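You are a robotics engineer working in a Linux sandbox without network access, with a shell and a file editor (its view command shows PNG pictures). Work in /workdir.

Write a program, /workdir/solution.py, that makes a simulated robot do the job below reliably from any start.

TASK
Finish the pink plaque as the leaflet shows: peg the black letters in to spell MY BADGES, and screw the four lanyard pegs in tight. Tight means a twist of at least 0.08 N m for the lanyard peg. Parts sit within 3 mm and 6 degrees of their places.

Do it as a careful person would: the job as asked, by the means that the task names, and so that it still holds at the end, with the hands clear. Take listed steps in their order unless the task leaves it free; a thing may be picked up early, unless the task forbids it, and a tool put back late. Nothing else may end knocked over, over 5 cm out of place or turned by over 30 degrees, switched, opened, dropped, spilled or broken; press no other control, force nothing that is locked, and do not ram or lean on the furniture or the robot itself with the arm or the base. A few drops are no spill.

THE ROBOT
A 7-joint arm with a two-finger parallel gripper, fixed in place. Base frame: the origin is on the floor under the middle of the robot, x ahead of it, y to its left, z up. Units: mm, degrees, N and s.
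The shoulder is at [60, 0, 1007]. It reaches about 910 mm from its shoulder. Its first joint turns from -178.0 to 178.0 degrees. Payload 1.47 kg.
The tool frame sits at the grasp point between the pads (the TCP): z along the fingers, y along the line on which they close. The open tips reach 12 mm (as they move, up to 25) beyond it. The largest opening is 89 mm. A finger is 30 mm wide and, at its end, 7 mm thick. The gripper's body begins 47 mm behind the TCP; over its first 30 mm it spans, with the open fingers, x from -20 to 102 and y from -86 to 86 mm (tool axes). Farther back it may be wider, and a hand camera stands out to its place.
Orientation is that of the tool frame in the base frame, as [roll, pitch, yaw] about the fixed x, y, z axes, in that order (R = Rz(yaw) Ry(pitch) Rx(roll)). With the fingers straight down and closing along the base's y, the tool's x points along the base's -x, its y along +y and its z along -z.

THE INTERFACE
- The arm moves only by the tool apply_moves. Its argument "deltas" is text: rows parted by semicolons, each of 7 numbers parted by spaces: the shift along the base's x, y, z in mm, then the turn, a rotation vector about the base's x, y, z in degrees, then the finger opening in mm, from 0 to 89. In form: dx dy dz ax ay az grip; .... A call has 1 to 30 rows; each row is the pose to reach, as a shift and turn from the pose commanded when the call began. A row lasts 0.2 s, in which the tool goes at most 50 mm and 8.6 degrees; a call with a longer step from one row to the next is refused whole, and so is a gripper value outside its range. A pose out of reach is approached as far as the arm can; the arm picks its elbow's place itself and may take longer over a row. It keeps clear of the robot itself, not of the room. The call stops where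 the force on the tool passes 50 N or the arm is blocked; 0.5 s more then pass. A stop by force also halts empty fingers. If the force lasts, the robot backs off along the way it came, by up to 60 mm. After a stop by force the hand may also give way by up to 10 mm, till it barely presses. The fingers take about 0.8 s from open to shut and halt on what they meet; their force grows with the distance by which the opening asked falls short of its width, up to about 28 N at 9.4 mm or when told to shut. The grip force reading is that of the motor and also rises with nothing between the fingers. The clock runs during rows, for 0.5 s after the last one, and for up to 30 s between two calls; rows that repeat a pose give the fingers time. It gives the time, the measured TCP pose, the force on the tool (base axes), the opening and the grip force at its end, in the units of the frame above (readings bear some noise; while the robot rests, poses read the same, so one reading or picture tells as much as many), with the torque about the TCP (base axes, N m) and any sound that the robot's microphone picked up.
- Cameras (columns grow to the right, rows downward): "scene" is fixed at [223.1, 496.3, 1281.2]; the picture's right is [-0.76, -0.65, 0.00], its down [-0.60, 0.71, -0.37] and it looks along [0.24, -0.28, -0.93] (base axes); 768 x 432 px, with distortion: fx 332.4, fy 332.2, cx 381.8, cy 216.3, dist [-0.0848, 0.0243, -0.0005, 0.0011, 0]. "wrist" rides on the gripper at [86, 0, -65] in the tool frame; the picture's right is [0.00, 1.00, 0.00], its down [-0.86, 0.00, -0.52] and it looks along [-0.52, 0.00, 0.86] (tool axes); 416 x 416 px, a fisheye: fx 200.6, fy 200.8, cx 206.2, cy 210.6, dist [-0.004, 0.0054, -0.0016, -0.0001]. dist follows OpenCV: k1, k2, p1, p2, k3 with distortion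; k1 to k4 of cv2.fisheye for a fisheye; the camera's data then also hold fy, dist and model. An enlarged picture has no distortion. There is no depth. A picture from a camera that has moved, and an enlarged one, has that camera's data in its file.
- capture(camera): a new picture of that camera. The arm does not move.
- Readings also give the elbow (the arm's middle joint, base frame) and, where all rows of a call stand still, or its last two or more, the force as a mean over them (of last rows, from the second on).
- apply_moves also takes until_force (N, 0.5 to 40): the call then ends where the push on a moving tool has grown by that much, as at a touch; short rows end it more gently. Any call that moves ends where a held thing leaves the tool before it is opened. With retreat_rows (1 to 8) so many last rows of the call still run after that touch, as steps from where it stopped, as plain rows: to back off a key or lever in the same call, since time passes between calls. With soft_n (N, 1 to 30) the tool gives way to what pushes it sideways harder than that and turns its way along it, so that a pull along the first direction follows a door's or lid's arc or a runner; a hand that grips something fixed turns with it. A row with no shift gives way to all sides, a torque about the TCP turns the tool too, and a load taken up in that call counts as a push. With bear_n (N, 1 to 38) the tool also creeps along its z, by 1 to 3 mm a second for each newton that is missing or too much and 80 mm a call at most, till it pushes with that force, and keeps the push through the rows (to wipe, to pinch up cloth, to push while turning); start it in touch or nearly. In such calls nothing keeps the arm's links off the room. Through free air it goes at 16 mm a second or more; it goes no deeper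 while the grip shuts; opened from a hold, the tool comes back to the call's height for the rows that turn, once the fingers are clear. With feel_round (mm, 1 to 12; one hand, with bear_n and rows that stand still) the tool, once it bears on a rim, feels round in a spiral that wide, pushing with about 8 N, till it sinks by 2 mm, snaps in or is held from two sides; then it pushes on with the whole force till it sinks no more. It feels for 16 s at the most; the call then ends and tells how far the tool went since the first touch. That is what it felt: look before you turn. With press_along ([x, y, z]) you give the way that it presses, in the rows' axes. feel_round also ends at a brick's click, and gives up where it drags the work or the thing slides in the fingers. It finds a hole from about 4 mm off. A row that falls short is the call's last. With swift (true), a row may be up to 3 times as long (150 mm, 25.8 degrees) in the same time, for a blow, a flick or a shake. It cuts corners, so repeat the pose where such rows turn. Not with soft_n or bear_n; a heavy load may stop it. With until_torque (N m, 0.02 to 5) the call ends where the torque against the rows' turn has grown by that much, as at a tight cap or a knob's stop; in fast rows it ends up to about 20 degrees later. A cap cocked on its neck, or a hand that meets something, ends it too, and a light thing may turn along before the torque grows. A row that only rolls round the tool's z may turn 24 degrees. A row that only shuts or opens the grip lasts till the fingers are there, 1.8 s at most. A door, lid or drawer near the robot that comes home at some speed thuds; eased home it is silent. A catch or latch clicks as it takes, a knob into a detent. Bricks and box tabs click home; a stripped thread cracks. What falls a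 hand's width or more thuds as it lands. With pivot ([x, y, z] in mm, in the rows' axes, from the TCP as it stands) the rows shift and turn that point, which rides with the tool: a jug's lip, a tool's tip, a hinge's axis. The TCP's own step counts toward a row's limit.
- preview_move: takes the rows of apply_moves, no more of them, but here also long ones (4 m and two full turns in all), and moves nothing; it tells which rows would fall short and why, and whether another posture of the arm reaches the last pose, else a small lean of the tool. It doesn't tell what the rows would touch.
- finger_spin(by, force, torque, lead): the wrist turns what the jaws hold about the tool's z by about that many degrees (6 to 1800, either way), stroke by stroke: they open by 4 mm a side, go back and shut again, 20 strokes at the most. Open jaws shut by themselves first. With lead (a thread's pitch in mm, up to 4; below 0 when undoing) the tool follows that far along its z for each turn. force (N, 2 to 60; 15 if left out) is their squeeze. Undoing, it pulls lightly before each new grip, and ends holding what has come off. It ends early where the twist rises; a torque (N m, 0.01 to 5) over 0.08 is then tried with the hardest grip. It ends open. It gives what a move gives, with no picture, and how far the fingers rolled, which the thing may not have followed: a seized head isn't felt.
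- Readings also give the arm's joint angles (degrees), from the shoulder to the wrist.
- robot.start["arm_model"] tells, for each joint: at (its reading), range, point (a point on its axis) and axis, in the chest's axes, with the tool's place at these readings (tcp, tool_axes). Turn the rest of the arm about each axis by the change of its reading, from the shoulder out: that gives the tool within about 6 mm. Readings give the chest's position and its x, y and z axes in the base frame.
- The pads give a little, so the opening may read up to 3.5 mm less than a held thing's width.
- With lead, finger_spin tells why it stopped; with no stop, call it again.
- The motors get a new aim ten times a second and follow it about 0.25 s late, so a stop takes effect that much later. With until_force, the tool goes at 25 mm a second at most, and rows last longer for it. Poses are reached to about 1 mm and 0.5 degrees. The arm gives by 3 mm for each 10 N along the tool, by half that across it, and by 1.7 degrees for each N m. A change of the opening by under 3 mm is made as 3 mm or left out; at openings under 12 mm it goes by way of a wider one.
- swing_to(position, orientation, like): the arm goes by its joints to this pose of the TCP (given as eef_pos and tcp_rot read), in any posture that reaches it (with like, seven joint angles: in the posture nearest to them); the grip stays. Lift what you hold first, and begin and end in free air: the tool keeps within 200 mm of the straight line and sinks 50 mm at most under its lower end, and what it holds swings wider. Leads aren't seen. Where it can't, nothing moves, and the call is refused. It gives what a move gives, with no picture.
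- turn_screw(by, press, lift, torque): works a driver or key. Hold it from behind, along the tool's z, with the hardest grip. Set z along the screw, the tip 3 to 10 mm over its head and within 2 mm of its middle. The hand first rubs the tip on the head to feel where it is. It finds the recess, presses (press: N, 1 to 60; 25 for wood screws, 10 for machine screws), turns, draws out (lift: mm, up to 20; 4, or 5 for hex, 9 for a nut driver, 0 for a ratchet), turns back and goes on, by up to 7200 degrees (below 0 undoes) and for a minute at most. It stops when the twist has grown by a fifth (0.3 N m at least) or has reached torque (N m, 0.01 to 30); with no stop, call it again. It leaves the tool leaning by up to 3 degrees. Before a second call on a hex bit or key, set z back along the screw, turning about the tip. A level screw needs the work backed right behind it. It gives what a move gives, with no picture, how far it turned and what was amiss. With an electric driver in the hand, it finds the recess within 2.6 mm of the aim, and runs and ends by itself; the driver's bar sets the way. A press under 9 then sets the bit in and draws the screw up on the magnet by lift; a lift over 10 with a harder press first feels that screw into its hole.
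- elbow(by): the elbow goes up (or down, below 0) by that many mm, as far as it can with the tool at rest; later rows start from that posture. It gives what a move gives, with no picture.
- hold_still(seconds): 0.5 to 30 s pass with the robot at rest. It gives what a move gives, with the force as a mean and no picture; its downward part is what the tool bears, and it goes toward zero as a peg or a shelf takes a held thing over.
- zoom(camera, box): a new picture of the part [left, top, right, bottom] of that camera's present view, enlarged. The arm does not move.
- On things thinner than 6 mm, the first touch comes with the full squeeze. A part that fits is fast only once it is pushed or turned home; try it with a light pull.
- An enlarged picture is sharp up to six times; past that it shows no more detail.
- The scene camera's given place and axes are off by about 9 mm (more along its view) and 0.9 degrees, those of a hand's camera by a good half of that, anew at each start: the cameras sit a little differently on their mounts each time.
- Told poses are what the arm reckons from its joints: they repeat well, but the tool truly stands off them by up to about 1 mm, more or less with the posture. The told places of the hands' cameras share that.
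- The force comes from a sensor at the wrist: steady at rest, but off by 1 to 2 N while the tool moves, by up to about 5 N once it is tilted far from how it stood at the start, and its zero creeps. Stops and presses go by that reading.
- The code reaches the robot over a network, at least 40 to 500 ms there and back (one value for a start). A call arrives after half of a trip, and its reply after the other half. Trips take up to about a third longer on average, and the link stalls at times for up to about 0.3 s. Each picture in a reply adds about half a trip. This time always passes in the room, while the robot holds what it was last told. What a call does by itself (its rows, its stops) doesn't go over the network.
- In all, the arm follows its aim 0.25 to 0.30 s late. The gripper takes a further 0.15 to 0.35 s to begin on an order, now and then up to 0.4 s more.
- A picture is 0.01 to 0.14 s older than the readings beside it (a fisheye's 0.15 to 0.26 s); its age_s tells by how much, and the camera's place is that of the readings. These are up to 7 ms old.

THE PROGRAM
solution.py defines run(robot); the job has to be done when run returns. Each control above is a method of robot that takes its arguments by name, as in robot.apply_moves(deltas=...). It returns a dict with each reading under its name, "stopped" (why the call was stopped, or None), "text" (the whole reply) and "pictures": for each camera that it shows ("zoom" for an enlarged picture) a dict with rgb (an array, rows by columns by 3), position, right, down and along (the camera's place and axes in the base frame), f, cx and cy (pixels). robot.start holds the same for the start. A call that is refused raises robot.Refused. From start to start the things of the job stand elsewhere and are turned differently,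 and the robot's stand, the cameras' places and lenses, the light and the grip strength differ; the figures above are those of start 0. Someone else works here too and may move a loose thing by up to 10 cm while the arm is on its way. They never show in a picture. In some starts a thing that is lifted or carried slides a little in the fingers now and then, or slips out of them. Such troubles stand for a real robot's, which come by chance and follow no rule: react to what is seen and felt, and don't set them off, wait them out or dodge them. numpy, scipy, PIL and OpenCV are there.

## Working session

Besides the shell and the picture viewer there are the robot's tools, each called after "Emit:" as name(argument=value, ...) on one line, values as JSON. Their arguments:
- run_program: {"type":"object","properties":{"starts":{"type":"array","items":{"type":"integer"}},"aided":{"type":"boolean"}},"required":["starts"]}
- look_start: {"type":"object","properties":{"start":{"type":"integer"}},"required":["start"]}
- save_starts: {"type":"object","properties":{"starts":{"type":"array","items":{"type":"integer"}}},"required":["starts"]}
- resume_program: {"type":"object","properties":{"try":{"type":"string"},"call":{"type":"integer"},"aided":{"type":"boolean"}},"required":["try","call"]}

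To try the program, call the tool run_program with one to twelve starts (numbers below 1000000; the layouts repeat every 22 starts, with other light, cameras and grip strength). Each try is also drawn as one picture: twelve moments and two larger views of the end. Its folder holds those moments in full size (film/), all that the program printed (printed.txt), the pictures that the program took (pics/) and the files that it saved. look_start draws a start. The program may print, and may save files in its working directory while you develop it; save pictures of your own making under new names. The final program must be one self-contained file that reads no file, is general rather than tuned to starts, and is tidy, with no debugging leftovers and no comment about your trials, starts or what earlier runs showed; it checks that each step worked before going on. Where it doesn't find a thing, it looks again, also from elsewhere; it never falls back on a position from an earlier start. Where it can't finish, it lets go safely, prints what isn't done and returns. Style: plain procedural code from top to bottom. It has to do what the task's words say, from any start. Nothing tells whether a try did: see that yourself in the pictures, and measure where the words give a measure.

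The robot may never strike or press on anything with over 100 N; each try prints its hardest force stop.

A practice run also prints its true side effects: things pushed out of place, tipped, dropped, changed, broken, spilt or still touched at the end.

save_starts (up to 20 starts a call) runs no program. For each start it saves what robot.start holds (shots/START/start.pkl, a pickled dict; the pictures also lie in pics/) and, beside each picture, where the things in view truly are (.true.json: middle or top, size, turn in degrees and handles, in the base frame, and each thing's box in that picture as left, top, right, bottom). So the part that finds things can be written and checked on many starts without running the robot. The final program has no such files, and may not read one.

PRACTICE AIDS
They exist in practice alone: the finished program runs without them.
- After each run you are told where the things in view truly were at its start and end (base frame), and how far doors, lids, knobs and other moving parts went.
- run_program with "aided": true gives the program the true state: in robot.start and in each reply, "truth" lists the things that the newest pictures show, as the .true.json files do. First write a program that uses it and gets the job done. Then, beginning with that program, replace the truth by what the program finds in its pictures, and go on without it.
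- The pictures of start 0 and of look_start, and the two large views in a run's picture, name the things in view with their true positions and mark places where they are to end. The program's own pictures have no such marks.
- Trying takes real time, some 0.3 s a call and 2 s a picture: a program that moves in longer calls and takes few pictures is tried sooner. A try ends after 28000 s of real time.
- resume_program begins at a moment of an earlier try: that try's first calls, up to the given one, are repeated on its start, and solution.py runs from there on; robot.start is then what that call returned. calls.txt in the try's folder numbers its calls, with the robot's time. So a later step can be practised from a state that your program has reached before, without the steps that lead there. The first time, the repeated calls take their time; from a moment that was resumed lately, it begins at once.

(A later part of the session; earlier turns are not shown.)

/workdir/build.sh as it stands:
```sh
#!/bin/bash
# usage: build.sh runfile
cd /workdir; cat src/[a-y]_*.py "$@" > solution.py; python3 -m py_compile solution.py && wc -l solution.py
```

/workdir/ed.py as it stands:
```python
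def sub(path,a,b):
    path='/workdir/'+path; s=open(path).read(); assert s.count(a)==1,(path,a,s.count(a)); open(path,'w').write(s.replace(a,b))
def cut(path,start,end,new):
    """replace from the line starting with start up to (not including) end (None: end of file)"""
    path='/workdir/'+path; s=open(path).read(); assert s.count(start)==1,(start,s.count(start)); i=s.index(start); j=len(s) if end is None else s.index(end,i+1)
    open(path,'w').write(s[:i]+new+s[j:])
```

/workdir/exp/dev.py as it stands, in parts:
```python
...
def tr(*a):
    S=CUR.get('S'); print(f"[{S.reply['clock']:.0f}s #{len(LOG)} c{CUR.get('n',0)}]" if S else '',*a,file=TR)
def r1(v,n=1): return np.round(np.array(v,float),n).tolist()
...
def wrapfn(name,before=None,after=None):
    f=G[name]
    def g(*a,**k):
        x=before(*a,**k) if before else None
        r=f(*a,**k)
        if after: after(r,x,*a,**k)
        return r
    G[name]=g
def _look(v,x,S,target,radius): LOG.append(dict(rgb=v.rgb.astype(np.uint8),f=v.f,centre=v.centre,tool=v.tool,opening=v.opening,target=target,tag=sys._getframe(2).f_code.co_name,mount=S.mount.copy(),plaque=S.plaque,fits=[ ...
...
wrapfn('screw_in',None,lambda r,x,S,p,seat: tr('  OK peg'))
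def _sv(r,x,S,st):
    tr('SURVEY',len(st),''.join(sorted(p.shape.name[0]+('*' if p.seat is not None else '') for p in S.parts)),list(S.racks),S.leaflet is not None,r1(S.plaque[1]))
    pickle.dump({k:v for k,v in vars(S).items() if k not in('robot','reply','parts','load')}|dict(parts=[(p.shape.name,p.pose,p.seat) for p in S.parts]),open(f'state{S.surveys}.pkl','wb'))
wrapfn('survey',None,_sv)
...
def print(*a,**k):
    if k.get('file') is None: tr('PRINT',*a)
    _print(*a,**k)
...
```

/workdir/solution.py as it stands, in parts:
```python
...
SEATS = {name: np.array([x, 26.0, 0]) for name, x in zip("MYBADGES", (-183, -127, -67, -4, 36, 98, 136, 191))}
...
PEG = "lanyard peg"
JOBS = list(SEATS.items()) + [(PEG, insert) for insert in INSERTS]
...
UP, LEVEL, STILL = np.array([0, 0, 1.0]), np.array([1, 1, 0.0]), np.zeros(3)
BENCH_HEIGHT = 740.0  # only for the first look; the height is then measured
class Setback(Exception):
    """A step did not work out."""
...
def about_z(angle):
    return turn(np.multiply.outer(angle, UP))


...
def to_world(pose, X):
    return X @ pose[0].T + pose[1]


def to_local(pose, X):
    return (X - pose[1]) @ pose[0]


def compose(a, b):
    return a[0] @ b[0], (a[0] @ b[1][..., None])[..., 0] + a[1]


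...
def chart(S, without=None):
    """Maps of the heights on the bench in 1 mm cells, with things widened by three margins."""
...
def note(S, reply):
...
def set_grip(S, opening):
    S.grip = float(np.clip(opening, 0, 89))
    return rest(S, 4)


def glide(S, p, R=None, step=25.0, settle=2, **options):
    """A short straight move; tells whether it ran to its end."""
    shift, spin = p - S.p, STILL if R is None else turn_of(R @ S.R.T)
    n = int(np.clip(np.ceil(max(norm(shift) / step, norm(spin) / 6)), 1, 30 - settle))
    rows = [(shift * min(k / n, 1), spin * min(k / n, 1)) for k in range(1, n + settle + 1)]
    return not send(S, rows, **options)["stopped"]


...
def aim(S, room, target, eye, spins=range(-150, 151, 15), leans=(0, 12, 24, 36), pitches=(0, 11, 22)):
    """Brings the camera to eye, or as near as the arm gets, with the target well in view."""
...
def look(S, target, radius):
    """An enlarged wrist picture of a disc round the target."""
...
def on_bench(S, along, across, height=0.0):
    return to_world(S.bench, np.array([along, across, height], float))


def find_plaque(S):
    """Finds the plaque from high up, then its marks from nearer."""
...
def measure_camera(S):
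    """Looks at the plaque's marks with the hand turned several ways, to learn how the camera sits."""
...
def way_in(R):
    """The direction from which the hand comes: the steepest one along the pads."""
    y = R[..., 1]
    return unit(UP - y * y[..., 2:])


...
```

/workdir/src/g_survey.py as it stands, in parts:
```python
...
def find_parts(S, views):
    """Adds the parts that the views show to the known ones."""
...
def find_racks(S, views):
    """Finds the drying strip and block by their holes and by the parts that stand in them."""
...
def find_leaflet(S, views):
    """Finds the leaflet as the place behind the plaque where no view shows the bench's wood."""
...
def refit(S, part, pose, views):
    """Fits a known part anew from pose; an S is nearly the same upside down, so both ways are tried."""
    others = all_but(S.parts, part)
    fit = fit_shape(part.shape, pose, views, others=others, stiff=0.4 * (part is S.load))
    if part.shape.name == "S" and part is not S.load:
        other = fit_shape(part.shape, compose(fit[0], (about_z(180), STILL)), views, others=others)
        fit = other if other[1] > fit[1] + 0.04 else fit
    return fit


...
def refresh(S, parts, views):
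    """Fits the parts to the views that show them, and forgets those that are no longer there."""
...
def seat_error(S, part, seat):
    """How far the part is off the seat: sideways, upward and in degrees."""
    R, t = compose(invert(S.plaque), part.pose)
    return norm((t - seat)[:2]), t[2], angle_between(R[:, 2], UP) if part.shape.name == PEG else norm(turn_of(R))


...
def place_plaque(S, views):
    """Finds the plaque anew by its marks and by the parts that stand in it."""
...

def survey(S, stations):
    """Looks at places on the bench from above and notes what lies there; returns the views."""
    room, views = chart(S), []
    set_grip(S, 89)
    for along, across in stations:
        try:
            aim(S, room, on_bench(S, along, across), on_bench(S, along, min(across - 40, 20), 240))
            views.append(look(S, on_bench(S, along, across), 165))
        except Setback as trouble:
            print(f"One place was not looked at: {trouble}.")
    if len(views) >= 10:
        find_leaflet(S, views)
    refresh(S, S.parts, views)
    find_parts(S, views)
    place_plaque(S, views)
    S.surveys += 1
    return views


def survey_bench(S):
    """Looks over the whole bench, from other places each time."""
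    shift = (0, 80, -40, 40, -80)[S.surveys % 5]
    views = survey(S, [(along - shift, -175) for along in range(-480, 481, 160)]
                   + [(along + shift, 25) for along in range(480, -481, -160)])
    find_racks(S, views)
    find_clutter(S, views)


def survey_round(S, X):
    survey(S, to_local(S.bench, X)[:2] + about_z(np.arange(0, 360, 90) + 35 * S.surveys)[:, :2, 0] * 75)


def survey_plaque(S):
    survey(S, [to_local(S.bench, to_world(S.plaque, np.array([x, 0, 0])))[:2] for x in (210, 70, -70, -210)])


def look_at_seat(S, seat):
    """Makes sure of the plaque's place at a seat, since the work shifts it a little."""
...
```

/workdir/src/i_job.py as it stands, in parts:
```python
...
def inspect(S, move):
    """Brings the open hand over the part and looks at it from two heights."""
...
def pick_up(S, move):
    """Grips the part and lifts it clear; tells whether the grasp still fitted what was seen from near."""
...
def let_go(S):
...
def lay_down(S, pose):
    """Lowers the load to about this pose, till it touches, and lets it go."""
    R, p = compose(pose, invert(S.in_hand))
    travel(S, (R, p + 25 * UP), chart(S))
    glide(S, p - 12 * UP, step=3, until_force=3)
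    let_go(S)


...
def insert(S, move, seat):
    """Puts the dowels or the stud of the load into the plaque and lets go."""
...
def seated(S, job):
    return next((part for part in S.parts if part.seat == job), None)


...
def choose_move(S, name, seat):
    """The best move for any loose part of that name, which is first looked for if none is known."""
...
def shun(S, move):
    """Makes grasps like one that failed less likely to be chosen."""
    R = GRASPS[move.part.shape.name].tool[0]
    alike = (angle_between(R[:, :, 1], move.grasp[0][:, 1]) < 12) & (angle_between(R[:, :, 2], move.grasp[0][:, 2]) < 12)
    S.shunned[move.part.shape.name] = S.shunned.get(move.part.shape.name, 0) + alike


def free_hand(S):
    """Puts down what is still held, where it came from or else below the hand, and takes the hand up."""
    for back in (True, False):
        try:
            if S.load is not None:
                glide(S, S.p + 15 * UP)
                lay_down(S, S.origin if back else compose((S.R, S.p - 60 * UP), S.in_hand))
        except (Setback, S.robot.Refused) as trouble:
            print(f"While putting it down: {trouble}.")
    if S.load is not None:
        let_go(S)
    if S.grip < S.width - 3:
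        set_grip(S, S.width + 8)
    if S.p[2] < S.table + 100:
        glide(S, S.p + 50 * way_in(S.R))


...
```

```bash
cd /workdir && cat > /tmp/e1.py <<'EOF'
import sys; sys.path.insert(0,'/workdir')
from ed import *
sub('src/g_survey.py','stiff=0.4 * (part is S.load)','stiff=0.15 * (part is S.load)')
sub('src/g_survey.py','''def survey(S, stations):
    """Looks at places on the bench from above and notes what lies there; returns the views."""
    room, views = chart(S), []
    set_grip(S, 89)
    for along, across in stations:
        try:
            aim(S, room, on_bench(S, along, across), on_bench(S, along, min(across - 40, 20), 240))
            views.append(look(S, on_bench(S, along, across), 165))
        except Setback as trouble:
            print(f"One place was not looked at: {trouble}.")
    if len(views) >= 10:
        find_leaflet(S, views)
    refresh(S, S.parts, views)
    find_parts(S, views)
    place_plaque(S, views)
    S.surveys += 1
    return views
''','''def look_from_above(S, stations):
    """Views of places on the bench, given in its frame."""
    room, views = chart(S), []
    set_grip(S, 89)
    for along, across in stations:
        try:
            aim(S, room, on_bench(S, along, across), on_bench(S, along, min(across - 40, 20), 240))
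            views.append(look(S, on_bench(S, along, across), 165))
        except Setback as trouble:
            print(f"One place was not looked at: {trouble}.")
    return views


def survey(S, views):
    """Brings what is known of the parts and the plaque up to date."""
    refresh(S, S.parts, views)
    find_parts(S, views)
    place_plaque(S, views)
    S.surveys += 1
''')
sub('src/g_survey.py','''    views = survey(S, [(along - shift, -175) for along in range(-480, 481, 160)]
                   + [(along + shift, 25) for along in range(480, -481, -160)])
    find_racks(S, views)
''','''    views = look_from_above(S, [(along - shift, -175) for along in range(-480, 481, 160)]
                            + [(along + shift, 25) for along in range(480, -481, -160)])
    if len(views) < 10:
        raise Setback("too little of the bench was seen")
    find_leaflet(S, views)
    survey(S, views)
    find_racks(S, views)
''')
sub('src/g_survey.py','''    survey(S, to_local(S.bench, X)[:2] + about_z(np.arange(0, 360, 90) + 35 * S.surveys)[:, :2, 0] * 75)
''','''    ring = about_z(np.arange(0, 360, 90) + 35 * S.surveys)[:, :2, 0] * 75
    survey(S, look_from_above(S, to_local(S.bench, X)[:2] + ring))
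''')
sub('src/g_survey.py','''    survey(S, [to_local(S.bench, to_world(S.plaque, np.array([x, 0, 0])))[:2] for x in (210, 70, -70, -210)])
''','''    places = to_world(S.plaque, np.outer((210, 70, -70, -210), (1, 0, 0)))
    survey(S, look_from_above(S, to_local(S.bench, places)[:, :2]))
''')
s=open('src/i_job.py').read()
i=s.index('def free_hand(S):')
s=s[:i]+'''def attempt(step, S, *arguments):
    """Runs a step; tells whether it went without a setback."""
    try:
        step(S, *arguments)
    except (Setback, S.robot.Refused) as trouble:
        print(f"Setback in {step.__name__}: {trouble}.")
        return False
    return True


def put_back(S, pose):
    glide(S, S.p + 15 * UP)
    lay_down(S, pose)


def free_hand(S):
    """Puts down what is still held, where it came from or else below the hand, and takes the hand up."""
    if S.load is not None:
        attempt(put_back, S, S.origin)
    if S.load is not None:
        attempt(put_back, S, compose((S.R, S.p - 60 * UP), S.in_hand))
    if S.load is not None:
        let_go(S)
    if S.grip < S.width - 3:
        set_grip(S, S.width + 8)
    if S.p[2] < S.table + 100:
        glide(S, S.p + 50 * way_in(S.R))


def seat_part(S, job):
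    """Brings a part to its seat, by way of other places if need be, and makes it fast there."""
    name, seat = JOBS[job]
    for _ in range(5):
        if seated(S, job) is not None:
            S.move = None
            return (screw_in if name == PEG else check_letter)(S, seated(S, job), seat)
        look_at_seat(S, seat)
        S.move = move = choose_move(S, name, seat)
        inspect(S, move)
        if not pick_up(S, move):
            continue
        if move.final:
            insert(S, move, seat)
            move.part.seat = job
        else:
            lay_down(S, move.target)
    raise Setback(f"the {name} does not get to its seat")


def do_job(S, job):
    """Seats one part; after each setback it looks round and tries again. Tells whether it worked."""
    for tries in range(1, 7):
        S.move = None
        if attempt(seat_part, S, job):
            return True
        place = S.p
        attempt(free_hand, S)
        if S.move is not None:
            shun(S, S.move)
        if tries % 3:
            attempt(survey_round, S, place)
        else:
            attempt(survey_bench, S)
    return False


def is_home(S, job):
    part = seated(S, job)
    return part is not None and np.all(np.array(seat_error(S, part, JOBS[job][1])) < (2.5, 2.5, 5))


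def finish(S, jobs):
    """Works till a look along the plaque shows these jobs done, or for three rounds."""
    for _ in range(3):
        if S.done.issuperset(jobs):
            return
        S.done |= {job for job in jobs if job not in S.done and do_job(S, job)}
        attempt(survey_plaque, S)
        S.done = {job for job in S.done if is_home(S, job)}


def get_bearings(S):
    find_plaque(S)
    measure_camera(S)
    survey_bench(S)


def withdraw(S):
    free_hand(S)
    aim(S, chart(S), S.plaque[1], on_bench(S, 0, -160, 350))


def run(robot):
    S = SimpleNamespace(robot=robot, grip=89.0, mount=np.zeros(6), table=BENCH_HEIGHT, plaque=None, bench=None,
                        leaflet=None, racks={}, parts=[], clutter=[], surveys=0,
                        move=None, load=None, origin=None, shunned={}, done=set())
    note(S, robot.start)
    if any(attempt(get_bearings, S) for _ in range(3)):
        finish(S, range(len(SEATS)))
        finish(S, range(len(JOBS)))
        attempt(withdraw, S)
    missing = [name for job, (name, _) in enumerate(JOBS) if job not in S.done]
    print("Not done: " + ", ".join(missing) if missing else "All letters are in and all pegs are tight.")
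'''
open('src/i_job.py','w').write(s)
sub('exp/dev.py',"def _sv(r,x,S,st):","def _sv(r,x,S,st):")
sub('exp/dev.py',"if k not in('robot','reply','parts','load')","if k not in('robot','reply','parts','load','move')")
sub('exp/dev.py',"list(S.racks),S.leaflet is not None,r1(S.plaque[1]))","list(S.racks),S.leaflet is not None,r1(S.plaque[1]))")
EOF
python3 /tmp/e1.py && cat >> exp/dev.py <<'EOF'
def _sb(r,x,S):
    tr('BENCH',''.join(sorted(p.shape.name[0]+('*' if p.seat is not None else '') for p in S.parts)),list(S.racks),S.leaflet is not None)
    pickle.dump({k:v for k,v in vars(S).items() if k not in('robot','reply','parts','load','move')}|dict(parts=[(p.shape.name,p.pose,p.seat) for p in S.parts]),open(f'state{S.surveys}.pkl','wb'))
wrapfn('survey_bench',None,_sb)
EOF
sed -i 's/    G\[name\]=g/    g.__name__=name; G[name]=g/' exp/dev.py
cat > tv.sh <<'EOF'
#!/bin/bash
# condensed view of traces: only the unusual lines
for d in "$@"; do echo "== $d $(tail -2 runs/$d/trace.txt | head -1 | cut -d' ' -f1) $(tail -1 runs/$d/trace.txt | cut -d' ' -f4-)"; awk '/STOP|PRINT|SOUND|Trace|Error|File|picked False|DETOUR/ {print; next} /BENCH/ {if ($5!="ABDEGMSYllll" || $0 !~ /strip., .block.. True/) print; next} /SURVEY/ {if (n++) print; next} /stopped:/ && !/twist/ {print} /touch \[/ && !/\[0.0, 0.0, 0.0\]/ {split($0,a,/[\[,]/); if (a[3]^2+a[4]^2<20 && a[3]^2+a[4]^2>1) print} / plaque \[/ {split($0,a,/[\[,]/); if (a[3]^2+a[4]^2>9) print}' runs/$d/trace.txt | grep -v "SURVEY 4 A\*B\*D\*E\*G\*M\*S\*Y\*l\*l\*l\*l\* \|SURVEY 4 A\*B\*D\*E\*G\*M\*S\*Y\*llll \|All letters" | sed "s/\['strip', 'block'\] True//" | cut -c1-165; done
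EOF
./build.sh exp/dev.py && python3 -c "import solution" && rm -f trace.txt watchdog.txt; python3 -m pyflakes solution.py 2>/dev/null | head
```

```text
1703 solution.py
```

Emit:
run_program(starts=[11,14,7,2,9,12,15,16,17,18,19,20], aided=true)

```text
start 11: the program ran to its end; ended at 1935 s after 973 calls; force stops 0; side effects: none; picture: runs/017_start11/film.png
truly, at the start (base frame, mm): pink badge plaque middle [522.0, 518.0, 750.0], turned -44.0 degrees; thick letter m middle [387.0, 398.0, 758.0], turned -51.0 degrees; thick letter y middle [490.0, 295.0, 758.0], turned -55.0 degrees; thick letter b middle [205.0, 647.0, 747.0], turned 129.0 degrees; thick letter a middle [593.0, 192.0, 758.0], turned -58.0 degrees; thick letter d middle [540.0, 244.0, 758.0], turned -38.0 degrees; thick letter g middle [395.0, 277.0, 750.0], turned 27.0 degrees; thick letter e middle [314.0, 363.0, 750.0], turned 27.0 degrees; thick letter s middle [266.0, 604.0, 750.0], turned 45.0 degrees; lanyard peg middle [481.0, 185.0, 751.0], turned -127.0 degrees; lanyard peg middle [438.0, 228.0, 751.0], turned -152.0 degrees; lanyard peg middle [757.0, 141.0, 751.0], turned -112.0 degrees; lanyard peg middle [611.0, 133.0, 751.0], turned 21.0 degrees; drying strip middle [412.0, 373.0, 748.0], turned -45.0 degrees
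truly, at the end (base frame, mm): pink badge plaque middle [522.0, 518.0, 750.0], turned -43.0 degrees; thick letter m middle [407.0, 663.0, 761.0], turned -43.0 degrees; thick letter y middle [448.0, 624.0, 761.0], turned -44.0 degrees; thick letter b middle [499.0, 575.0, 761.0], turned -43.0 degrees; thick letter a middle [537.0, 539.0, 761.0], turned -44.0 degrees; thick letter d middle [575.0, 503.0, 761.0], turned -44.0 degrees; thick letter g middle [611.0, 469.0, 761.0], turned -43.0 degrees; thick letter e middle [647.0, 436.0, 761.0], turned -43.0 degrees; thick letter s middle [679.0, 405.0, 761.0], turned -44.0 degrees; lanyard peg middle [453.0, 525.0, 776.0], turned -53.0 degrees; lanyard peg middle [374.0, 601.0, 776.0], turned -162.0 degrees; lanyard peg middle [533.0, 449.0, 776.0], turned 154.0 degrees; lanyard peg middle [613.0, 374.0, 776.0], turned -51.0 degrees; drying strip middle [412.0, 373.0, 748.0], turned -45.0 degrees; plaque leaflet middle [768.0, 568.0, 873.0], turned -41.0 degrees; little name plaque middle [217.0, 747.0, 749.0], turned 39.0 degrees
truly, parts that move: red gift box right inner wall turns from 90 (shut) to 0 (open) degrees: 0 at the start, 0 to 0 on the way, 0 at the end; red gift box right wall top turns from 90 (shut) to 0 (open) degrees: 0 at the start, 0 to 0 on the way, 0 at the end; red gift box right front ear turns from 90 (shut) to 0 (open) degrees: -0 at the start, -0 to -0 on the way, -0 at the end; red gift box right back ear turns from 90 (shut) to 0 (open) degrees: 0 at the start, 0 to 0 on the way, 0 at the end
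Setback in seat_part: the grip missed.
Setback in seat_part: the grip missed.
Setback in seat_part: the grip missed.
Setback in seat_part: the grip missed.
Setback in seat_part: it slipped out of the fingers.
All letters are in and all pegs are tight.

start 14: the program ran to its end; ended at 1470 s after 778 calls; force stops 0; side effects: none; picture: runs/017_start14/film.png
truly, at the start (base frame, mm): pink badge plaque middle [449.0, 526.0, 750.0], turned -44.0 degrees; thick letter m middle [245.0, 469.0, 758.0], turned -51.0 degrees; thick letter y middle [349.0, 238.0, 749.0], turned -93.0 degrees; thick letter b middle [288.0, 318.0, 747.0], turned -141.0 degrees; thick letter a middle [452.0, 262.0, 758.0], turned -58.0 degrees; thick letter d middle [187.0, 423.0, 748.0], turned 2.0 degrees; thick letter g middle [17.0, 683.0, 750.0], turned 95.0 degrees; thick letter e middle [296.0, 418.0, 758.0], turned -34.0 degrees; thick letter s middle [216.0, 811.0, 750.0], turned -34.0 degrees; lanyard peg middle [684.0, 281.0, 751.0], turned -158.0 degrees; lanyard peg middle [567.0, 236.0, 751.0], turned 27.0 degrees; lanyard peg middle [526.0, 78.0, 751.0], turned -55.0 degrees; lanyard peg middle [634.0, 259.0, 751.0], turned 78.0 degrees; drying strip middle [271.0, 443.0, 748.0], turned -45.0 degrees; drying block middle [532.0, 182.0, 748.0], turned -45.0 degrees
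truly, at the end (base frame, mm): pink badge plaque middle [444.0, 523.0, 750.0], turned -44.0 degrees; thick letter m middle [329.0, 668.0, 761.0], turned -44.0 degrees; thick letter y middle [370.0, 629.0, 761.0], turned -44.0 degrees; thick letter b middle [421.0, 580.0, 761.0], turned -44.0 degrees; thick letter a middle [459.0, 545.0, 761.0], turned -43.0 degrees; thick letter d middle [497.0, 509.0, 761.0], turned -43.0 degrees; thick letter g middle [532.0, 475.0, 761.0], turned -44.0 degrees; thick letter e middle [568.0, 441.0, 761.0], turned -44.0 degrees; thick letter s middle [600.0, 410.0, 761.0], turned -44.0 degrees; lanyard peg middle [455.0, 455.0, 776.0], turned -29.0 degrees; lanyard peg middle [535.0, 379.0, 776.0], turned 2.0 degrees; lanyard peg middle [375.0, 530.0, 776.0], turned 178.0 degrees; lanyard peg middle [295.0, 606.0, 776.0], turned 159.0 degrees; drying strip middle [271.0, 443.0, 748.0], turned -45.0 degrees; plaque leaflet middle [636.0, 635.0, 873.0], turned -46.0 degrees; drying block middle [532.0, 182.0, 748.0], turned -45.0 degrees
truly, parts that move: red gift box right inner wall turns from 90 (shut) to 0 (open) degrees: 0 at the start, 0 to 0 on the way, 0 at the end; red gift box right front ear turns from 90 (shut) to 0 (open) degrees: -0 at the start, -0 to -0 on the way, -0 at the end; red gift box right wall top turns from 90 (shut) to 0 (open) degrees: 0 at the start, 0 to 0 on the way, 0 at the end; red gift box right back ear turns from 90 (shut) to 0 (open) degrees: 0 at the start, 0 to 0 on the way, 0 at the end
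All letters are in and all pegs are tight.

start 7: the program ran to its end; ended at 1574 s after 686 calls; force stops 0; side effects: none; picture: runs/017_start7/film.png
truly, at the start (base frame, mm): pink badge plaque middle [557.0, 329.0, 750.0], turned -46.0 degrees; thick letter m middle [387.0, 257.0, 758.0], turned -51.0 degrees; thick letter y middle [467.0, 71.0, 749.0], turned -65.0 degrees; thick letter b middle [381.0, 165.0, 747.0], turned 36.0 degrees; thick letter a middle [593.0, 50.0, 758.0], turned -58.0 degrees; thick letter d middle [540.0, 103.0, 758.0], turned -38.0 degrees; thick letter g middle [169.0, 482.0, 750.0], turned 83.0 degrees; thick letter e middle [352.0, 359.0, 753.0], turned -151.0 degrees; thick letter s middle [257.0, 275.0, 750.0], turned 118.0 degrees; lanyard peg middle [504.0, 23.0, 751.0], turned -175.0 degrees; lanyard peg middle [577.0, -50.0, 751.0], turned 180.0 degrees; lanyard peg middle [765.0, 77.0, 751.0], turned -117.0 degrees; lanyard peg middle [539.0, -10.0, 751.0], turned -175.0 degrees; drying block middle [674.0, -30.0, 748.0], turned -45.0 degrees; drying strip middle [412.0, 231.0, 748.0], turned -45.0 degrees
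truly, at the end (base frame, mm): pink badge plaque middle [554.0, 323.0, 750.0], turned -45.0 degrees; thick letter m middle [444.0, 471.0, 761.0], turned -45.0 degrees; thick letter y middle [483.0, 431.0, 761.0], turned -45.0 degrees; thick letter b middle [534.0, 380.0, 761.0], turned -45.0 degrees; thick letter a middle [570.0, 344.0, 761.0], turned -45.0 degrees; thick letter d middle [607.0, 307.0, 761.0], turned -45.0 degrees; thick letter g middle [642.0, 272.0, 761.0], turned -45.0 degrees; thick letter e middle [676.0, 237.0, 761.0], turned -45.0 degrees; thick letter s middle [708.0, 206.0, 761.0], turned -45.0 degrees; lanyard peg middle [564.0, 254.0, 776.0], turned -78.0 degrees; lanyard peg middle [408.0, 410.0, 776.0], turned 25.0 degrees; lanyard peg middle [641.0, 176.0, 776.0], turned -31.0 degrees; lanyard peg middle [486.0, 332.0, 776.0], turned -7.0 degrees; drying strip middle [412.0, 231.0, 748.0], turned -45.0 degrees; plaque leaflet middle [697.0, 504.0, 873.0], turned -40.0 degrees
truly, parts that move: red gift box right front ear turns from 90 (shut) to 0 (open) degrees: -0 at the start, -0 to -0 on the way, -0 at the end; red gift box right inner wall turns from 90 (shut) to 0 (open) degrees: 0 at the start, 0 to 0 on the way, 0 at the end; red gift box right wall top turns from 90 (shut) to 0 (open) degrees: 0 at the start, 0 to 0 on the way, 0 at the end; red gift box right back ear turns from 90 (shut) to 0 (open) degrees: 0 at the start, 0 to 0 on the way, 0 at the end
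All letters are in and all pegs are tight.

start 2: the program ran to its end; ended at 1725 s after 675 calls; force stops 0; side effects: none; picture: runs/017_start2/film.png
truly, at the start (base frame, mm): pink badge plaque middle [538.0, 353.0, 750.0], turned 138.0 degrees; thick letter m middle [351.0, 292.0, 758.0], turned -51.0 degrees; thick letter y middle [455.0, 189.0, 758.0], turned -55.0 degrees; thick letter b middle [240.0, 575.0, 747.0], turned 68.0 degrees; thick letter a middle [558.0, 86.0, 758.0], turned -58.0 degrees; thick letter d middle [505.0, 138.0, 758.0], turned -38.0 degrees; thick letter g middle [137.0, 496.0, 750.0], turned -154.0 degrees; thick letter e middle [355.0, 191.0, 750.0], turned -58.0 degrees; thick letter s middle [238.0, 302.0, 750.0], turned 13.0 degrees; lanyard peg middle [410.0, 119.0, 751.0], turned -157.0 degrees; lanyard peg middle [699.0, 51.0, 751.0], turned -107.0 degrees; lanyard peg middle [805.0, 149.0, 751.0], turned -45.0 degrees; lanyard peg middle [521.0, 28.0, 751.0], turned -84.0 degrees; drying strip middle [377.0, 267.0, 748.0], turned -45.0 degrees; drying block middle [639.0, 5.0, 748.0], turned -45.0 degrees
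truly, at the end (base frame, mm): pink badge plaque middle [531.0, 353.0, 750.0], turned 138.0 degrees; thick letter m middle [648.0, 210.0, 761.0], turned 138.0 degrees; thick letter y middle [607.0, 248.0, 761.0], turned 138.0 degrees; thick letter b middle [554.0, 296.0, 761.0], turned 138.0 degrees; thick letter a middle [516.0, 331.0, 761.0], turned 138.0 degrees; thick letter d middle [477.0, 366.0, 761.0], turned 138.0 degrees; thick letter g middle [441.0, 400.0, 761.0], turned 138.0 degrees; thick letter e middle [405.0, 433.0, 761.0], turned 137.0 degrees; thick letter s middle [372.0, 463.0, 761.0], turned 138.0 degrees; lanyard peg middle [681.0, 273.0, 776.0], turned -63.0 degrees; lanyard peg middle [518.0, 421.0, 776.0], turned 102.0 degrees; lanyard peg middle [600.0, 347.0, 776.0], turned 106.0 degrees; lanyard peg middle [437.0, 495.0, 776.0], turned 104.0 degrees; drying strip middle [377.0, 267.0, 748.0], turned -45.0 degrees; plaque leaflet middle [695.0, 539.0, 873.0], turned -55.0 degrees
truly, parts that move: red gift box right front ear turns from 90 (shut) to 0 (open) degrees: -0 at the start, -0 to -0 on the way, -0 at the end; red gift box right inner wall turns from 90 (shut) to 0 (open) degrees: 0 at the start, 0 to 0 on the way, 0 at the end; red gift box right wall top turns from 90 (shut) to 0 (open) degrees: 0 at the start, 0 to 0 on the way, 0 at the end
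All letters are in and all pegs are tight.

start 9: the program ran to its end; ended at 1310 s after 649 calls; force stops 0; side effects: none; picture: runs/017_start9/film.png
truly, at the start (base frame, mm): pink badge plaque middle [505.0, 274.0, 750.0], turned -46.0 degrees; thick letter m middle [351.0, 221.0, 758.0], turned -51.0 degrees; thick letter y middle [455.0, 118.0, 758.0], turned -55.0 degrees; thick letter b middle [127.0, 442.0, 747.0], turned -86.0 degrees; thick letter a middle [558.0, 15.0, 758.0], turned -58.0 degrees; thick letter d middle [505.0, 68.0, 758.0], turned -38.0 degrees; thick letter g middle [315.0, 571.0, 750.0], turned 101.0 degrees; thick letter e middle [393.0, 75.0, 750.0], turned 23.0 degrees; thick letter s middle [306.0, 170.0, 750.0], turned 52.0 degrees; lanyard peg middle [786.0, 78.0, 751.0], turned -97.0 degrees; lanyard peg middle [633.0, -132.0, 751.0], turned -51.0 degrees; lanyard peg middle [542.0, -98.0, 751.0], turned -168.0 degrees; lanyard peg middle [467.0, -11.0, 751.0], turned -68.0 degrees; drying strip middle [377.0, 196.0, 748.0], turned -45.0 degrees; drying block middle [648.0, -56.0, 748.0], turned -43.0 degrees
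truly, at the end (base frame, mm): pink badge plaque middle [504.0, 274.0, 750.0], turned -46.0 degrees; thick letter m middle [397.0, 424.0, 761.0], turned -46.0 degrees; thick letter y middle [435.0, 383.0, 761.0], turned -46.0 degrees; thick letter b middle [484.0, 331.0, 761.0], turned -46.0 degrees; thick letter a middle [520.0, 294.0, 761.0], turned -47.0 degrees; thick letter d middle [556.0, 256.0, 761.0], turned -47.0 degrees; thick letter g middle [590.0, 221.0, 761.0], turned -47.0 degrees; thick letter e middle [624.0, 185.0, 761.0], turned -46.0 degrees; thick letter s middle [655.0, 153.0, 761.0], turned -47.0 degrees; lanyard peg middle [436.0, 285.0, 776.0], turned 10.0 degrees; lanyard peg middle [512.0, 205.0, 776.0], turned 30.0 degrees; lanyard peg middle [360.0, 364.0, 776.0], turned 0.0 degrees; lanyard peg middle [587.0, 125.0, 776.0], turned -51.0 degrees; drying strip middle [377.0, 196.0, 748.0], turned -45.0 degrees; plaque leaflet middle [642.0, 491.0, 873.0], turned -29.0 degrees
truly, parts that move: red gift box right front ear turns from 90 (shut) to 0 (open) degrees: -0 at the start, -0 to -0 on the way, -0 at the end; red gift box right inner wall turns from 90 (shut) to 0 (open) degrees: 0 at the start, 0 to 0 on the way, 0 at the end; red gift box right wall top turns from 90 (shut) to 0 (open) degrees: 0 at the start, 0 to 0 on the way, 0 at the end
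All letters are in and all pegs are tight.

start 12: the program ran to its end; ended at 1394 s after 699 calls; force stops 0; side effects: none; picture: runs/017_start12/film.png
truly, at the start (base frame, mm): pink badge plaque middle [535.0, 359.0, 750.0], turned -46.0 degrees; thick letter m middle [316.0, 328.0, 758.0], turned -51.0 degrees; thick letter y middle [411.0, 283.0, 758.0], turned -159.0 degrees; thick letter b middle [96.0, 546.0, 747.0], turned 53.0 degrees; thick letter a middle [372.0, 147.0, 748.0], turned -129.0 degrees; thick letter d middle [470.0, 174.0, 758.0], turned -38.0 degrees; thick letter g middle [132.0, 423.0, 750.0], turned -119.0 degrees; thick letter e middle [324.0, 235.0, 754.0], turned -56.0 degrees; thick letter s middle [180.0, 352.0, 750.0], turned 115.0 degrees; lanyard peg middle [725.0, 76.0, 751.0], turned -65.0 degrees; lanyard peg middle [566.0, -48.0, 751.0], turned -71.0 degrees; lanyard peg middle [424.0, 108.0, 751.0], turned -152.0 degrees; lanyard peg middle [652.0, 7.0, 751.0], turned -96.0 degrees; drying block middle [603.0, 41.0, 748.0], turned -45.0 degrees
truly, at the end (base frame, mm): pink badge plaque middle [531.0, 357.0, 750.0], turned -46.0 degrees; thick letter m middle [422.0, 507.0, 761.0], turned -46.0 degrees; thick letter y middle [461.0, 466.0, 761.0], turned -46.0 degrees; thick letter b middle [511.0, 415.0, 761.0], turned -46.0 degrees; thick letter a middle [546.0, 378.0, 761.0], turned -46.0 degrees; thick letter d middle [583.0, 341.0, 761.0], turned -46.0 degrees; thick letter g middle [617.0, 305.0, 761.0], turned -46.0 degrees; thick letter e middle [652.0, 270.0, 761.0], turned -46.0 degrees; thick letter s middle [682.0, 238.0, 761.0], turned -46.0 degrees; lanyard peg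 middle [539.0, 288.0, 776.0], turned -69.0 degrees; lanyard peg middle [386.0, 446.0, 776.0], turned 145.0 degrees; lanyard peg middle [462.0, 367.0, 776.0], turned -51.0 degrees; lanyard peg middle [615.0, 209.0, 776.0], turned -43.0 degrees; drying strip middle [341.0, 302.0, 748.0], turned -45.0 degrees; plaque leaflet middle [620.0, 576.0, 873.0], turned -47.0 degrees; drying block middle [603.0, 41.0, 748.0], turned -45.0 degrees
truly, parts that move: red gift box right inner wall turns from 90 (shut) to 0 (open) degrees: 0 at the start, 0 to 0 on the way, 0 at the end; red gift box right outer wall turns from 90 (shut) to 0 (open) degrees: 0 at the start, 0 to 0 on the way, 0 at the end; red gift box right wall top turns from 90 (shut) to 0 (open) degrees: 0 at the start, 0 to 0 on the way, 0 at the end; red gift box right front ear turns from 90 (shut) to 0 (open) degrees: -0 at the start, -0 to -0 on the way, -0 at the end; red gift box right back ear turns from 90 (shut) to 0 (open) degrees: 0 at the start, 0 to 0 on the way, 0 at the end
All letters are in and all pegs are tight.

start 15: the program ran to its end; ended at 1437 s after 717 calls; force stops 0; side effects: none; picture: runs/017_start15/film.png
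truly, at the start (base frame, mm): pink badge plaque middle [555.0, 459.0, 750.0], turned -50.0 degrees; thick letter m middle [294.0, 390.0, 750.0], turned 116.0 degrees; thick letter y middle [467.0, 192.0, 748.0], turned -160.0 degrees; thick letter b middle [374.0, 318.0, 747.0], turned 40.0 degrees; thick letter a middle [593.0, 192.0, 758.0], turned -58.0 degrees; thick letter d middle [769.0, 161.0, 748.0], turned -103.0 degrees; thick letter g middle [269.0, 689.0, 750.0], turned 72.0 degrees; thick letter e middle [437.0, 347.0, 758.0], turned -34.0 degrees; thick letter s middle [136.0, 578.0, 750.0], turned 110.0 degrees; lanyard peg middle [568.0, 76.0, 751.0], turned -129.0 degrees; lanyard peg middle [732.0, 78.0, 751.0], turned 78.0 degrees; lanyard peg middle [419.0, 243.0, 751.0], turned -122.0 degrees; lanyard peg middle [650.0, 46.0, 751.0], turned 176.0 degrees; drying strip middle [412.0, 373.0, 748.0], turned -45.0 degrees; drying block middle [674.0, 111.0, 748.0], turned -45.0 degrees
truly, at the end (base frame, mm): pink badge plaque middle [550.0, 457.0, 750.0], turned -51.0 degrees; thick letter m middle [454.0, 615.0, 761.0], turned -50.0 degrees; thick letter y middle [489.0, 572.0, 761.0], turned -51.0 degrees; thick letter b middle [535.0, 517.0, 761.0], turned -51.0 degrees; thick letter a middle [568.0, 477.0, 761.0], turned -51.0 degrees; thick letter d middle [601.0, 437.0, 761.0], turned -51.0 degrees; thick letter g middle [632.0, 399.0, 761.0], turned -51.0 degrees; thick letter e middle [664.0, 361.0, 761.0], turned -51.0 degrees; thick letter s middle [692.0, 327.0, 761.0], turned -51.0 degrees; lanyard peg middle [413.0, 558.0, 776.0], turned 179.0 degrees; lanyard peg middle [622.0, 303.0, 776.0], turned -46.0 degrees; lanyard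 peg middle [483.0, 473.0, 776.0], turned -62.0 degrees; lanyard peg middle [552.0, 388.0, 776.0], turned -36.0 degrees; drying strip middle [412.0, 373.0, 748.0], turned -45.0 degrees; plaque leaflet middle [806.0, 533.0, 873.0], turned -40.0 degrees
truly, parts that move: red gift box right inner wall turns from 90 (shut) to 0 (open) degrees: 0 at the start, 0 to 0 on the way, 0 at the end; red gift box right front ear turns from 90 (shut) to 0 (open) degrees: -0 at the start, -0 to -0 on the way, -0 at the end; red gift box right outer wall turns from 90 (shut) to 0 (open) degrees: 0 at the start, 0 to 0 on the way, 0 at the end; red gift box right wall top turns from 90 (shut) to 0 (open) degrees: 0 at the start, 0 to 0 on the way, 0 at the end; red gift box right back ear turns from 90 (shut) to 0 (open) degrees: 0 at the start, 0 to 0 on the way, 0 at the end
Setback in seat_part: it is not where it was.
All letters are in and all pegs are tight.

start 16: the program ran to its end; ended at 1393 s after 689 calls; force stops 0; side effects: none; picture: runs/017_start16/film.png
truly, at the start (base frame, mm): pink badge plaque middle [529.0, 418.0, 750.0], turned -43.0 degrees; thick letter m middle [351.0, 363.0, 758.0], turned -51.0 degrees; thick letter y middle [365.0, 236.0, 749.0], turned 144.0 degrees; thick letter b middle [95.0, 577.0, 747.0], turned 87.0 degrees; thick letter a middle [558.0, 156.0, 758.0], turned -58.0 degrees; thick letter d middle [447.0, 189.0, 753.0], turned -47.0 degrees; thick letter g middle [314.0, 647.0, 750.0], turned -67.0 degrees; thick letter e middle [402.0, 312.0, 758.0], turned -34.0 degrees; thick letter s middle [300.0, 414.0, 758.0], turned -31.0 degrees; lanyard peg middle [724.0, 66.0, 751.0], turned -40.0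 degrees; lanyard peg middle [517.0, 95.0, 751.0], turned 72.0 degrees; lanyard peg middle [738.0, 160.0, 751.0], turned -77.0 degrees; lanyard peg middle [638.0, 14.0, 751.0], turned 26.0 degrees; drying strip middle [377.0, 337.0, 748.0], turned -45.0 degrees
truly, at the end (base frame, mm): pink badge plaque middle [525.0, 416.0, 750.0], turned -43.0 degrees; thick letter m middle [409.0, 560.0, 761.0], turned -43.0 degrees; thick letter y middle [451.0, 522.0, 761.0], turned -43.0 degrees; thick letter b middle [502.0, 473.0, 761.0], turned -43.0 degrees; thick letter a middle [540.0, 437.0, 761.0], turned -43.0 degrees; thick letter d middle [578.0, 402.0, 761.0], turned -43.0 degrees; thick letter g middle [613.0, 368.0, 761.0], turned -43.0 degrees; thick letter e middle [649.0, 335.0, 761.0], turned -43.0 degrees; thick letter s middle [682.0, 304.0, 761.0], turned -43.0 degrees; lanyard peg middle [617.0, 272.0, 776.0], turned 106.0 degrees; lanyard peg middle [456.0, 423.0, 776.0], turned -44.0 degrees; lanyard peg middle [376.0, 498.0, 776.0], turned -22.0 degrees; lanyard peg middle [536.0, 348.0, 776.0], turned 119.0 degrees; drying strip middle [377.0, 337.0, 748.0], turned -45.0 degrees; plaque leaflet middle [593.0, 640.0, 873.0], turned -46.0 degrees
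truly, parts that move: red gift box right inner wall turns from 90 (shut) to 0 (open) degrees: 0 at the start, 0 to 0 on the way, 0 at the end; red gift box right wall top turns from 90 (shut) to 0 (open) degrees: 0 at the start, 0 to 0 on the way, 0 at the end; red gift box right front ear turns from 90 (shut) to 0 (open) degrees: -0 at the start, -0 to -0 on the way, -0 at the end
All letters are in and all pegs are tight.

start 17: the program ran to its end; ended at 1359 s after 699 calls; force stops 0; side effects: none; picture: runs/017_start17/film.png
truly, at the start (base frame, mm): pink badge plaque middle [572.0, 353.0, 750.0], turned -42.0 degrees; thick letter m middle [288.0, 320.0, 750.0], turned -152.0 degrees; thick letter y middle [546.0, 59.0, 749.0], turned -49.0 degrees; thick letter b middle [318.0, 397.0, 758.0], turned -57.0 degrees; thick letter a middle [589.0, 13.0, 749.0], turned -126.0 degrees; thick letter d middle [576.0, 138.0, 758.0], turned -38.0 degrees; thick letter g middle [173.0, 533.0, 750.0], turned 129.0 degrees; thick letter e middle [445.0, 171.0, 750.0], turned -133.0 degrees; thick letter s middle [336.0, 591.0, 750.0], turned 173.0 degrees; lanyard peg middle [674.0, 5.0, 772.0], turned -45.0 degrees; lanyard peg middle [659.0, -40.0, 751.0], turned -46.0 degrees; lanyard peg middle [728.0, -70.0, 751.0], turned -71.0 degrees; lanyard peg middle [797.0, 125.0, 751.0], turned -113.0 degrees; drying block middle [709.0, 5.0, 748.0], turned -45.0 degrees; drying strip middle [447.0, 267.0, 748.0], turned -45.0 degrees
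truly, at the end (base frame, mm): pink badge plaque middle [570.0, 351.0, 750.0], turned -42.0 degrees; thick letter m middle [451.0, 492.0, 761.0], turned -42.0 degrees; thick letter y middle [493.0, 455.0, 761.0], turned -42.0 degrees; thick letter b middle [546.0, 408.0, 761.0], turned -42.0 degrees; thick letter a middle [584.0, 373.0, 761.0], turned -41.0 degrees; thick letter d middle [624.0, 339.0, 761.0], turned -42.0 degrees; thick letter g middle [660.0, 306.0, 761.0], turned -42.0 degrees; thick letter e middle [697.0, 274.0, 761.0], turned -42.0 degrees; thick letter s middle [731.0, 244.0, 761.0], turned -41.0 degrees; lanyard peg middle [419.0, 429.0, 776.0], turned 13.0 degrees; lanyard peg middle [501.0, 356.0, 776.0], turned -44.0 degrees; lanyard peg middle [583.0, 283.0, 776.0], turned -16.0 degrees; lanyard peg middle [666.0, 210.0, 776.0], turned -55.0 degrees; drying strip middle [448.0, 267.0, 748.0], turned -45.0 degrees; plaque leaflet middle [841.0, 398.0, 873.0], turned -49.0 degrees
truly, parts that move: red gift box right inner wall turns from 90 (shut) to 0 (open) degrees: 0 at the start, 0 to 0 on the way, 0 at the end; red gift box right lid wing turns from 90 (shut) to 0 (open) degrees: 0 at the start, 0 to 0 on the way, 0 at the end; red gift box right front ear turns from 90 (shut) to 0 (open) degrees: -0 at the start, -0 to -0 on the way, -0 at the end; red gift box right wall top turns from 90 (shut) to 0 (open) degrees: 0 at the start, 0 to 0 on the way, 0 at the end; red gift box right outer wall turns from 90 (shut) to 0 (open) degrees: 0 at the start, 0 to 0 on the way, 0 at the end
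All letters are in and all pegs are tight.

start 18: the program ran to its end; ended at 1921 s after 1166 calls; force stops 0; side effects: none; picture: runs/017_start18/film.png
truly, at the start (base frame, mm): pink badge plaque middle [403.0, 388.0, 750.0], turned -47.0 degrees; thick letter m middle [201.0, 261.0, 750.0], turned 35.0 degrees; thick letter y middle [354.0, 225.0, 758.0], turned -54.0 degrees; thick letter b middle [173.0, 603.0, 747.0], turned -140.0 degrees; thick letter a middle [428.0, 53.0, 749.0], turned 57.0 degrees; thick letter d middle [357.0, 115.0, 748.0], turned -41.0 degrees; thick letter g middle [105.0, 397.0, 752.0], turned 115.0 degrees; thick letter e middle [262.0, 199.0, 750.0], turned -147.0 degrees; thick letter s middle [198.0, 378.0, 758.0], turned -30.0 degrees; lanyard peg middle [568.0, -37.0, 751.0], turned 71.0 degrees; lanyard peg middle [492.0, -49.0, 751.0], turned -65.0 degrees; lanyard peg middle [691.0, 101.0, 751.0], turned -48.0 degrees; lanyard peg middle [722.0, 196.0, 751.0], turned -58.0 degrees; little name plaque middle [76.0, 677.0, 749.0], turned 39.0 degrees; red gift box right inner wall middle [-66.0, 709.0, 741.0], turned to 0.0 degrees (shut 90.0, open 0.0); red gift box right wall top middle [-85.0, 728.0, 741.0], turned to 0.0 degrees (shut 90.0, open 0.0)
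truly, at the end (base frame, mm): pink badge plaque middle [401.0, 387.0, 750.0], turned -47.0 degrees; thick letter m middle [295.0, 538.0, 761.0], turned -47.0 degrees; thick letter y middle [333.0, 498.0, 761.0], turned -47.0 degrees; thick letter b middle [382.0, 446.0, 761.0], turned -46.0 degrees; thick letter a middle [417.0, 408.0, 761.0], turned -47.0 degrees; thick letter d middle [453.0, 370.0, 761.0], turned -47.0 degrees; thick letter g middle [487.0, 333.0, 761.0], turned -47.0 degrees; thick letter e middle [521.0, 298.0, 761.0], turned -47.0 degrees; thick letter s middle [551.0, 265.0, 761.0], turned -47.0 degrees; lanyard peg middle [484.0, 238.0, 776.0], turned 140.0 degrees; lanyard peg middle [258.0, 479.0, 776.0], turned 130.0 degrees; lanyard peg middle [333.0, 398.0, 776.0], turned -10.0 degrees; lanyard peg middle [408.0, 318.0, 776.0], turned 84.0 degrees; drying strip middle [276.0, 302.0, 748.0], turned -44.0 degrees; plaque leaflet middle [594.0, 548.0, 873.0], turned -49.0 degrees
truly, parts that move: red gift box right inner wall turns from 90 (shut) to 0 (open) degrees: 0 at the start, 0 to 0 on the way, 0 at the end; red gift box right wall top turns from 90 (shut) to 0 (open) degrees: 0 at the start, 0 to 0 on the way, 0 at the end; red gift box right front ear turns from 90 (shut) to 0 (open) degrees: -0 at the start, -0 to -0 on the way, -0 at the end; red gift box right back ear turns from 90 (shut) to 0 (open) degrees: 0 at the start, 0 to 0 on the way, 0 at the end
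Setback in seat_part: it was not found.
Setback in seat_part: it was not found.
Setback in seat_part: it was not found.
Setback in seat_part: it was not found.
All letters are in and all pegs are tight.

start 19: the program ran to its end; ended at 1503 s after 718 calls; force stops 0; side effects: none; picture: runs/017_start19/film.png
truly, at the start (base frame, mm): pink badge plaque middle [397.0, 449.0, 750.0], turned -46.0 degrees; thick letter m middle [198.0, 350.0, 750.0], turned 147.0 degrees; thick letter y middle [301.0, 235.0, 749.0], turned 127.0 degrees; thick letter b middle [118.0, 528.0, 758.0], turned -56.0 degrees; thick letter a middle [432.0, 220.0, 758.0], turned -57.0 degrees; thick letter d middle [378.0, 273.0, 758.0], turned -37.0 degrees; thick letter g middle [22.0, 601.0, 753.0], turned -124.0 degrees; thick letter e middle [251.0, 295.0, 750.0], turned -120.0 degrees; thick letter s middle [87.0, 457.0, 750.0], turned 129.0 degrees; lanyard peg middle [734.0, 280.0, 751.0], turned 56.0 degrees; lanyard peg middle [438.0, 79.0, 751.0], turned -167.0 degrees; lanyard peg middle [553.0, 18.0, 750.0], turned -48.0 degrees; lanyard peg middle [377.0, 167.0, 751.0], turned -116.0 degrees; drying strip middle [249.0, 400.0, 748.0], turned -44.0 degrees
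truly, at the end (base frame, mm): pink badge plaque middle [398.0, 444.0, 750.0], turned -46.0 degrees; thick letter m middle [289.0, 593.0, 761.0], turned -46.0 degrees; thick letter y middle [328.0, 553.0, 761.0], turned -46.0 degrees; thick letter b middle [378.0, 502.0, 761.0], turned -46.0 degrees; thick letter a middle [413.0, 464.0, 761.0], turned -46.0 degrees; thick letter d middle [450.0, 427.0, 761.0], turned -46.0 degrees; thick letter g middle [484.0, 392.0, 761.0], turned -46.0 degrees; thick letter e middle [519.0, 357.0, 761.0], turned -46.0 degrees; thick letter s middle [550.0, 325.0, 761.0], turned -46.0 degrees; lanyard peg middle [406.0, 375.0, 776.0], turned -52.0 degrees; lanyard peg middle [253.0, 533.0, 776.0], turned -174.0 degrees; lanyard peg middle [483.0, 296.0, 776.0], turned -69.0 degrees; lanyard peg middle [329.0, 454.0, 776.0], turned 150.0 degrees; drying strip middle [249.0, 400.0, 748.0], turned -44.0 degrees; plaque leaflet middle [525.0, 667.0, 873.0], turned -39.0 degrees
truly, parts that move: red gift box right inner wall turns from 90 (shut) to 0 (open) degrees: 0 at the start, 0 to 0 on the way, 0 at the end; red gift box right wall top turns from 90 (shut) to 0 (open) degrees: 0 at the start, 0 to 0 on the way, 0 at the end; red gift box right outer wall turns from 90 (shut) to 0 (open) degrees: 0 at the start, 0 to 0 on the way, 0 at the end; red gift box right front ear turns from 90 (shut) to 0 (open) degrees: -0 at the start, -0 to -0 on the way, -0 at the end
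Setback in seat_part: it is not where it was.
All letters are in and all pegs are tight.

start 20: the program ran to its end; ended at 1426 s after 707 calls; force stops 0; side effects: none; picture: runs/017_start20/film.png
truly, at the start (base frame, mm): pink badge plaque middle [584.0, 326.0, 750.0], turned -45.0 degrees; thick letter m middle [387.0, 257.0, 758.0], turned -51.0 degrees; thick letter y middle [444.0, 89.0, 749.0], turned -44.0 degrees; thick letter b middle [316.0, 529.0, 747.0], turned -153.0 degrees; thick letter a middle [807.0, 96.0, 749.0], turned 133.0 degrees; thick letter d middle [472.0, 43.0, 748.0], turned 46.0 degrees; thick letter g middle [123.0, 452.0, 750.0], turned 101.0 degrees; thick letter e middle [367.0, 164.0, 750.0], turned 27.0 degrees; thick letter s middle [300.0, 233.0, 750.0], turned -111.0 degrees; lanyard peg middle [569.0, -51.0, 751.0], turned -82.0 degrees; lanyard peg middle [683.0, 3.0, 772.0], turned -45.0 degrees; lanyard peg middle [683.0, -68.0, 772.0], turned -45.0 degrees; lanyard peg middle [743.0, -63.0, 751.0], turned -68.0 degrees; drying strip middle [412.0, 231.0, 748.0], turned -45.0 degrees; plaque leaflet middle [713.0, 505.0, 873.0], turned -50.0 degrees; little name plaque middle [217.0, 606.0, 749.0], turned 39.0 degrees
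truly, at the end (base frame, mm): pink badge plaque middle [581.0, 323.0, 750.0], turned -45.0 degrees; thick letter m middle [469.0, 471.0, 761.0], turned -45.0 degrees; thick letter y middle [509.0, 432.0, 761.0], turned -45.0 degrees; thick letter b middle [560.0, 381.0, 761.0], turned -45.0 degrees; thick letter a middle [597.0, 344.0, 761.0], turned -45.0 degrees; thick letter d middle [634.0, 308.0, 761.0], turned -45.0 degrees; thick letter g middle [668.0, 273.0, 761.0], turned -45.0 degrees; thick letter e middle [703.0, 239.0, 761.0], turned -45.0 degrees; thick letter s middle [735.0, 207.0, 761.0], turned -45.0 degrees; lanyard peg middle [590.0, 255.0, 776.0], turned -18.0 degrees; lanyard peg middle [434.0, 410.0, 776.0], turned -7.0 degrees; lanyard peg middle [512.0, 332.0, 776.0], turned -122.0 degrees; lanyard peg middle [668.0, 177.0, 776.0], turned -26.0 degrees; drying strip middle [412.0, 231.0, 748.0], turned -45.0 degrees; plaque leaflet middle [713.0, 505.0, 873.0], turned -50.0 degrees
truly, parts that move: red gift box right inner wall turns from 90 (shut) to 0 (open) degrees: 0 at the start, 0 to 0 on the way, 0 at the end; red gift box right outer wall turns from 90 (shut) to 0 (open) degrees: 0 at the start, 0 to 0 on the way, 0 at the end; red gift box right wall top turns from 90 (shut) to 0 (open) degrees: 0 at the start, 0 to 0 on the way, 0 at the end; red gift box right front ear turns from 90 (shut) to 0 (open) degrees: -0 at the start, -0 to -0 on the way, -0 at the end; red gift box right back ear turns from 90 (shut) to 0 (open) degrees: 0 at the start, 0 to 0 on the way, 0 at the end
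All letters are in and all pegs are tight.
```

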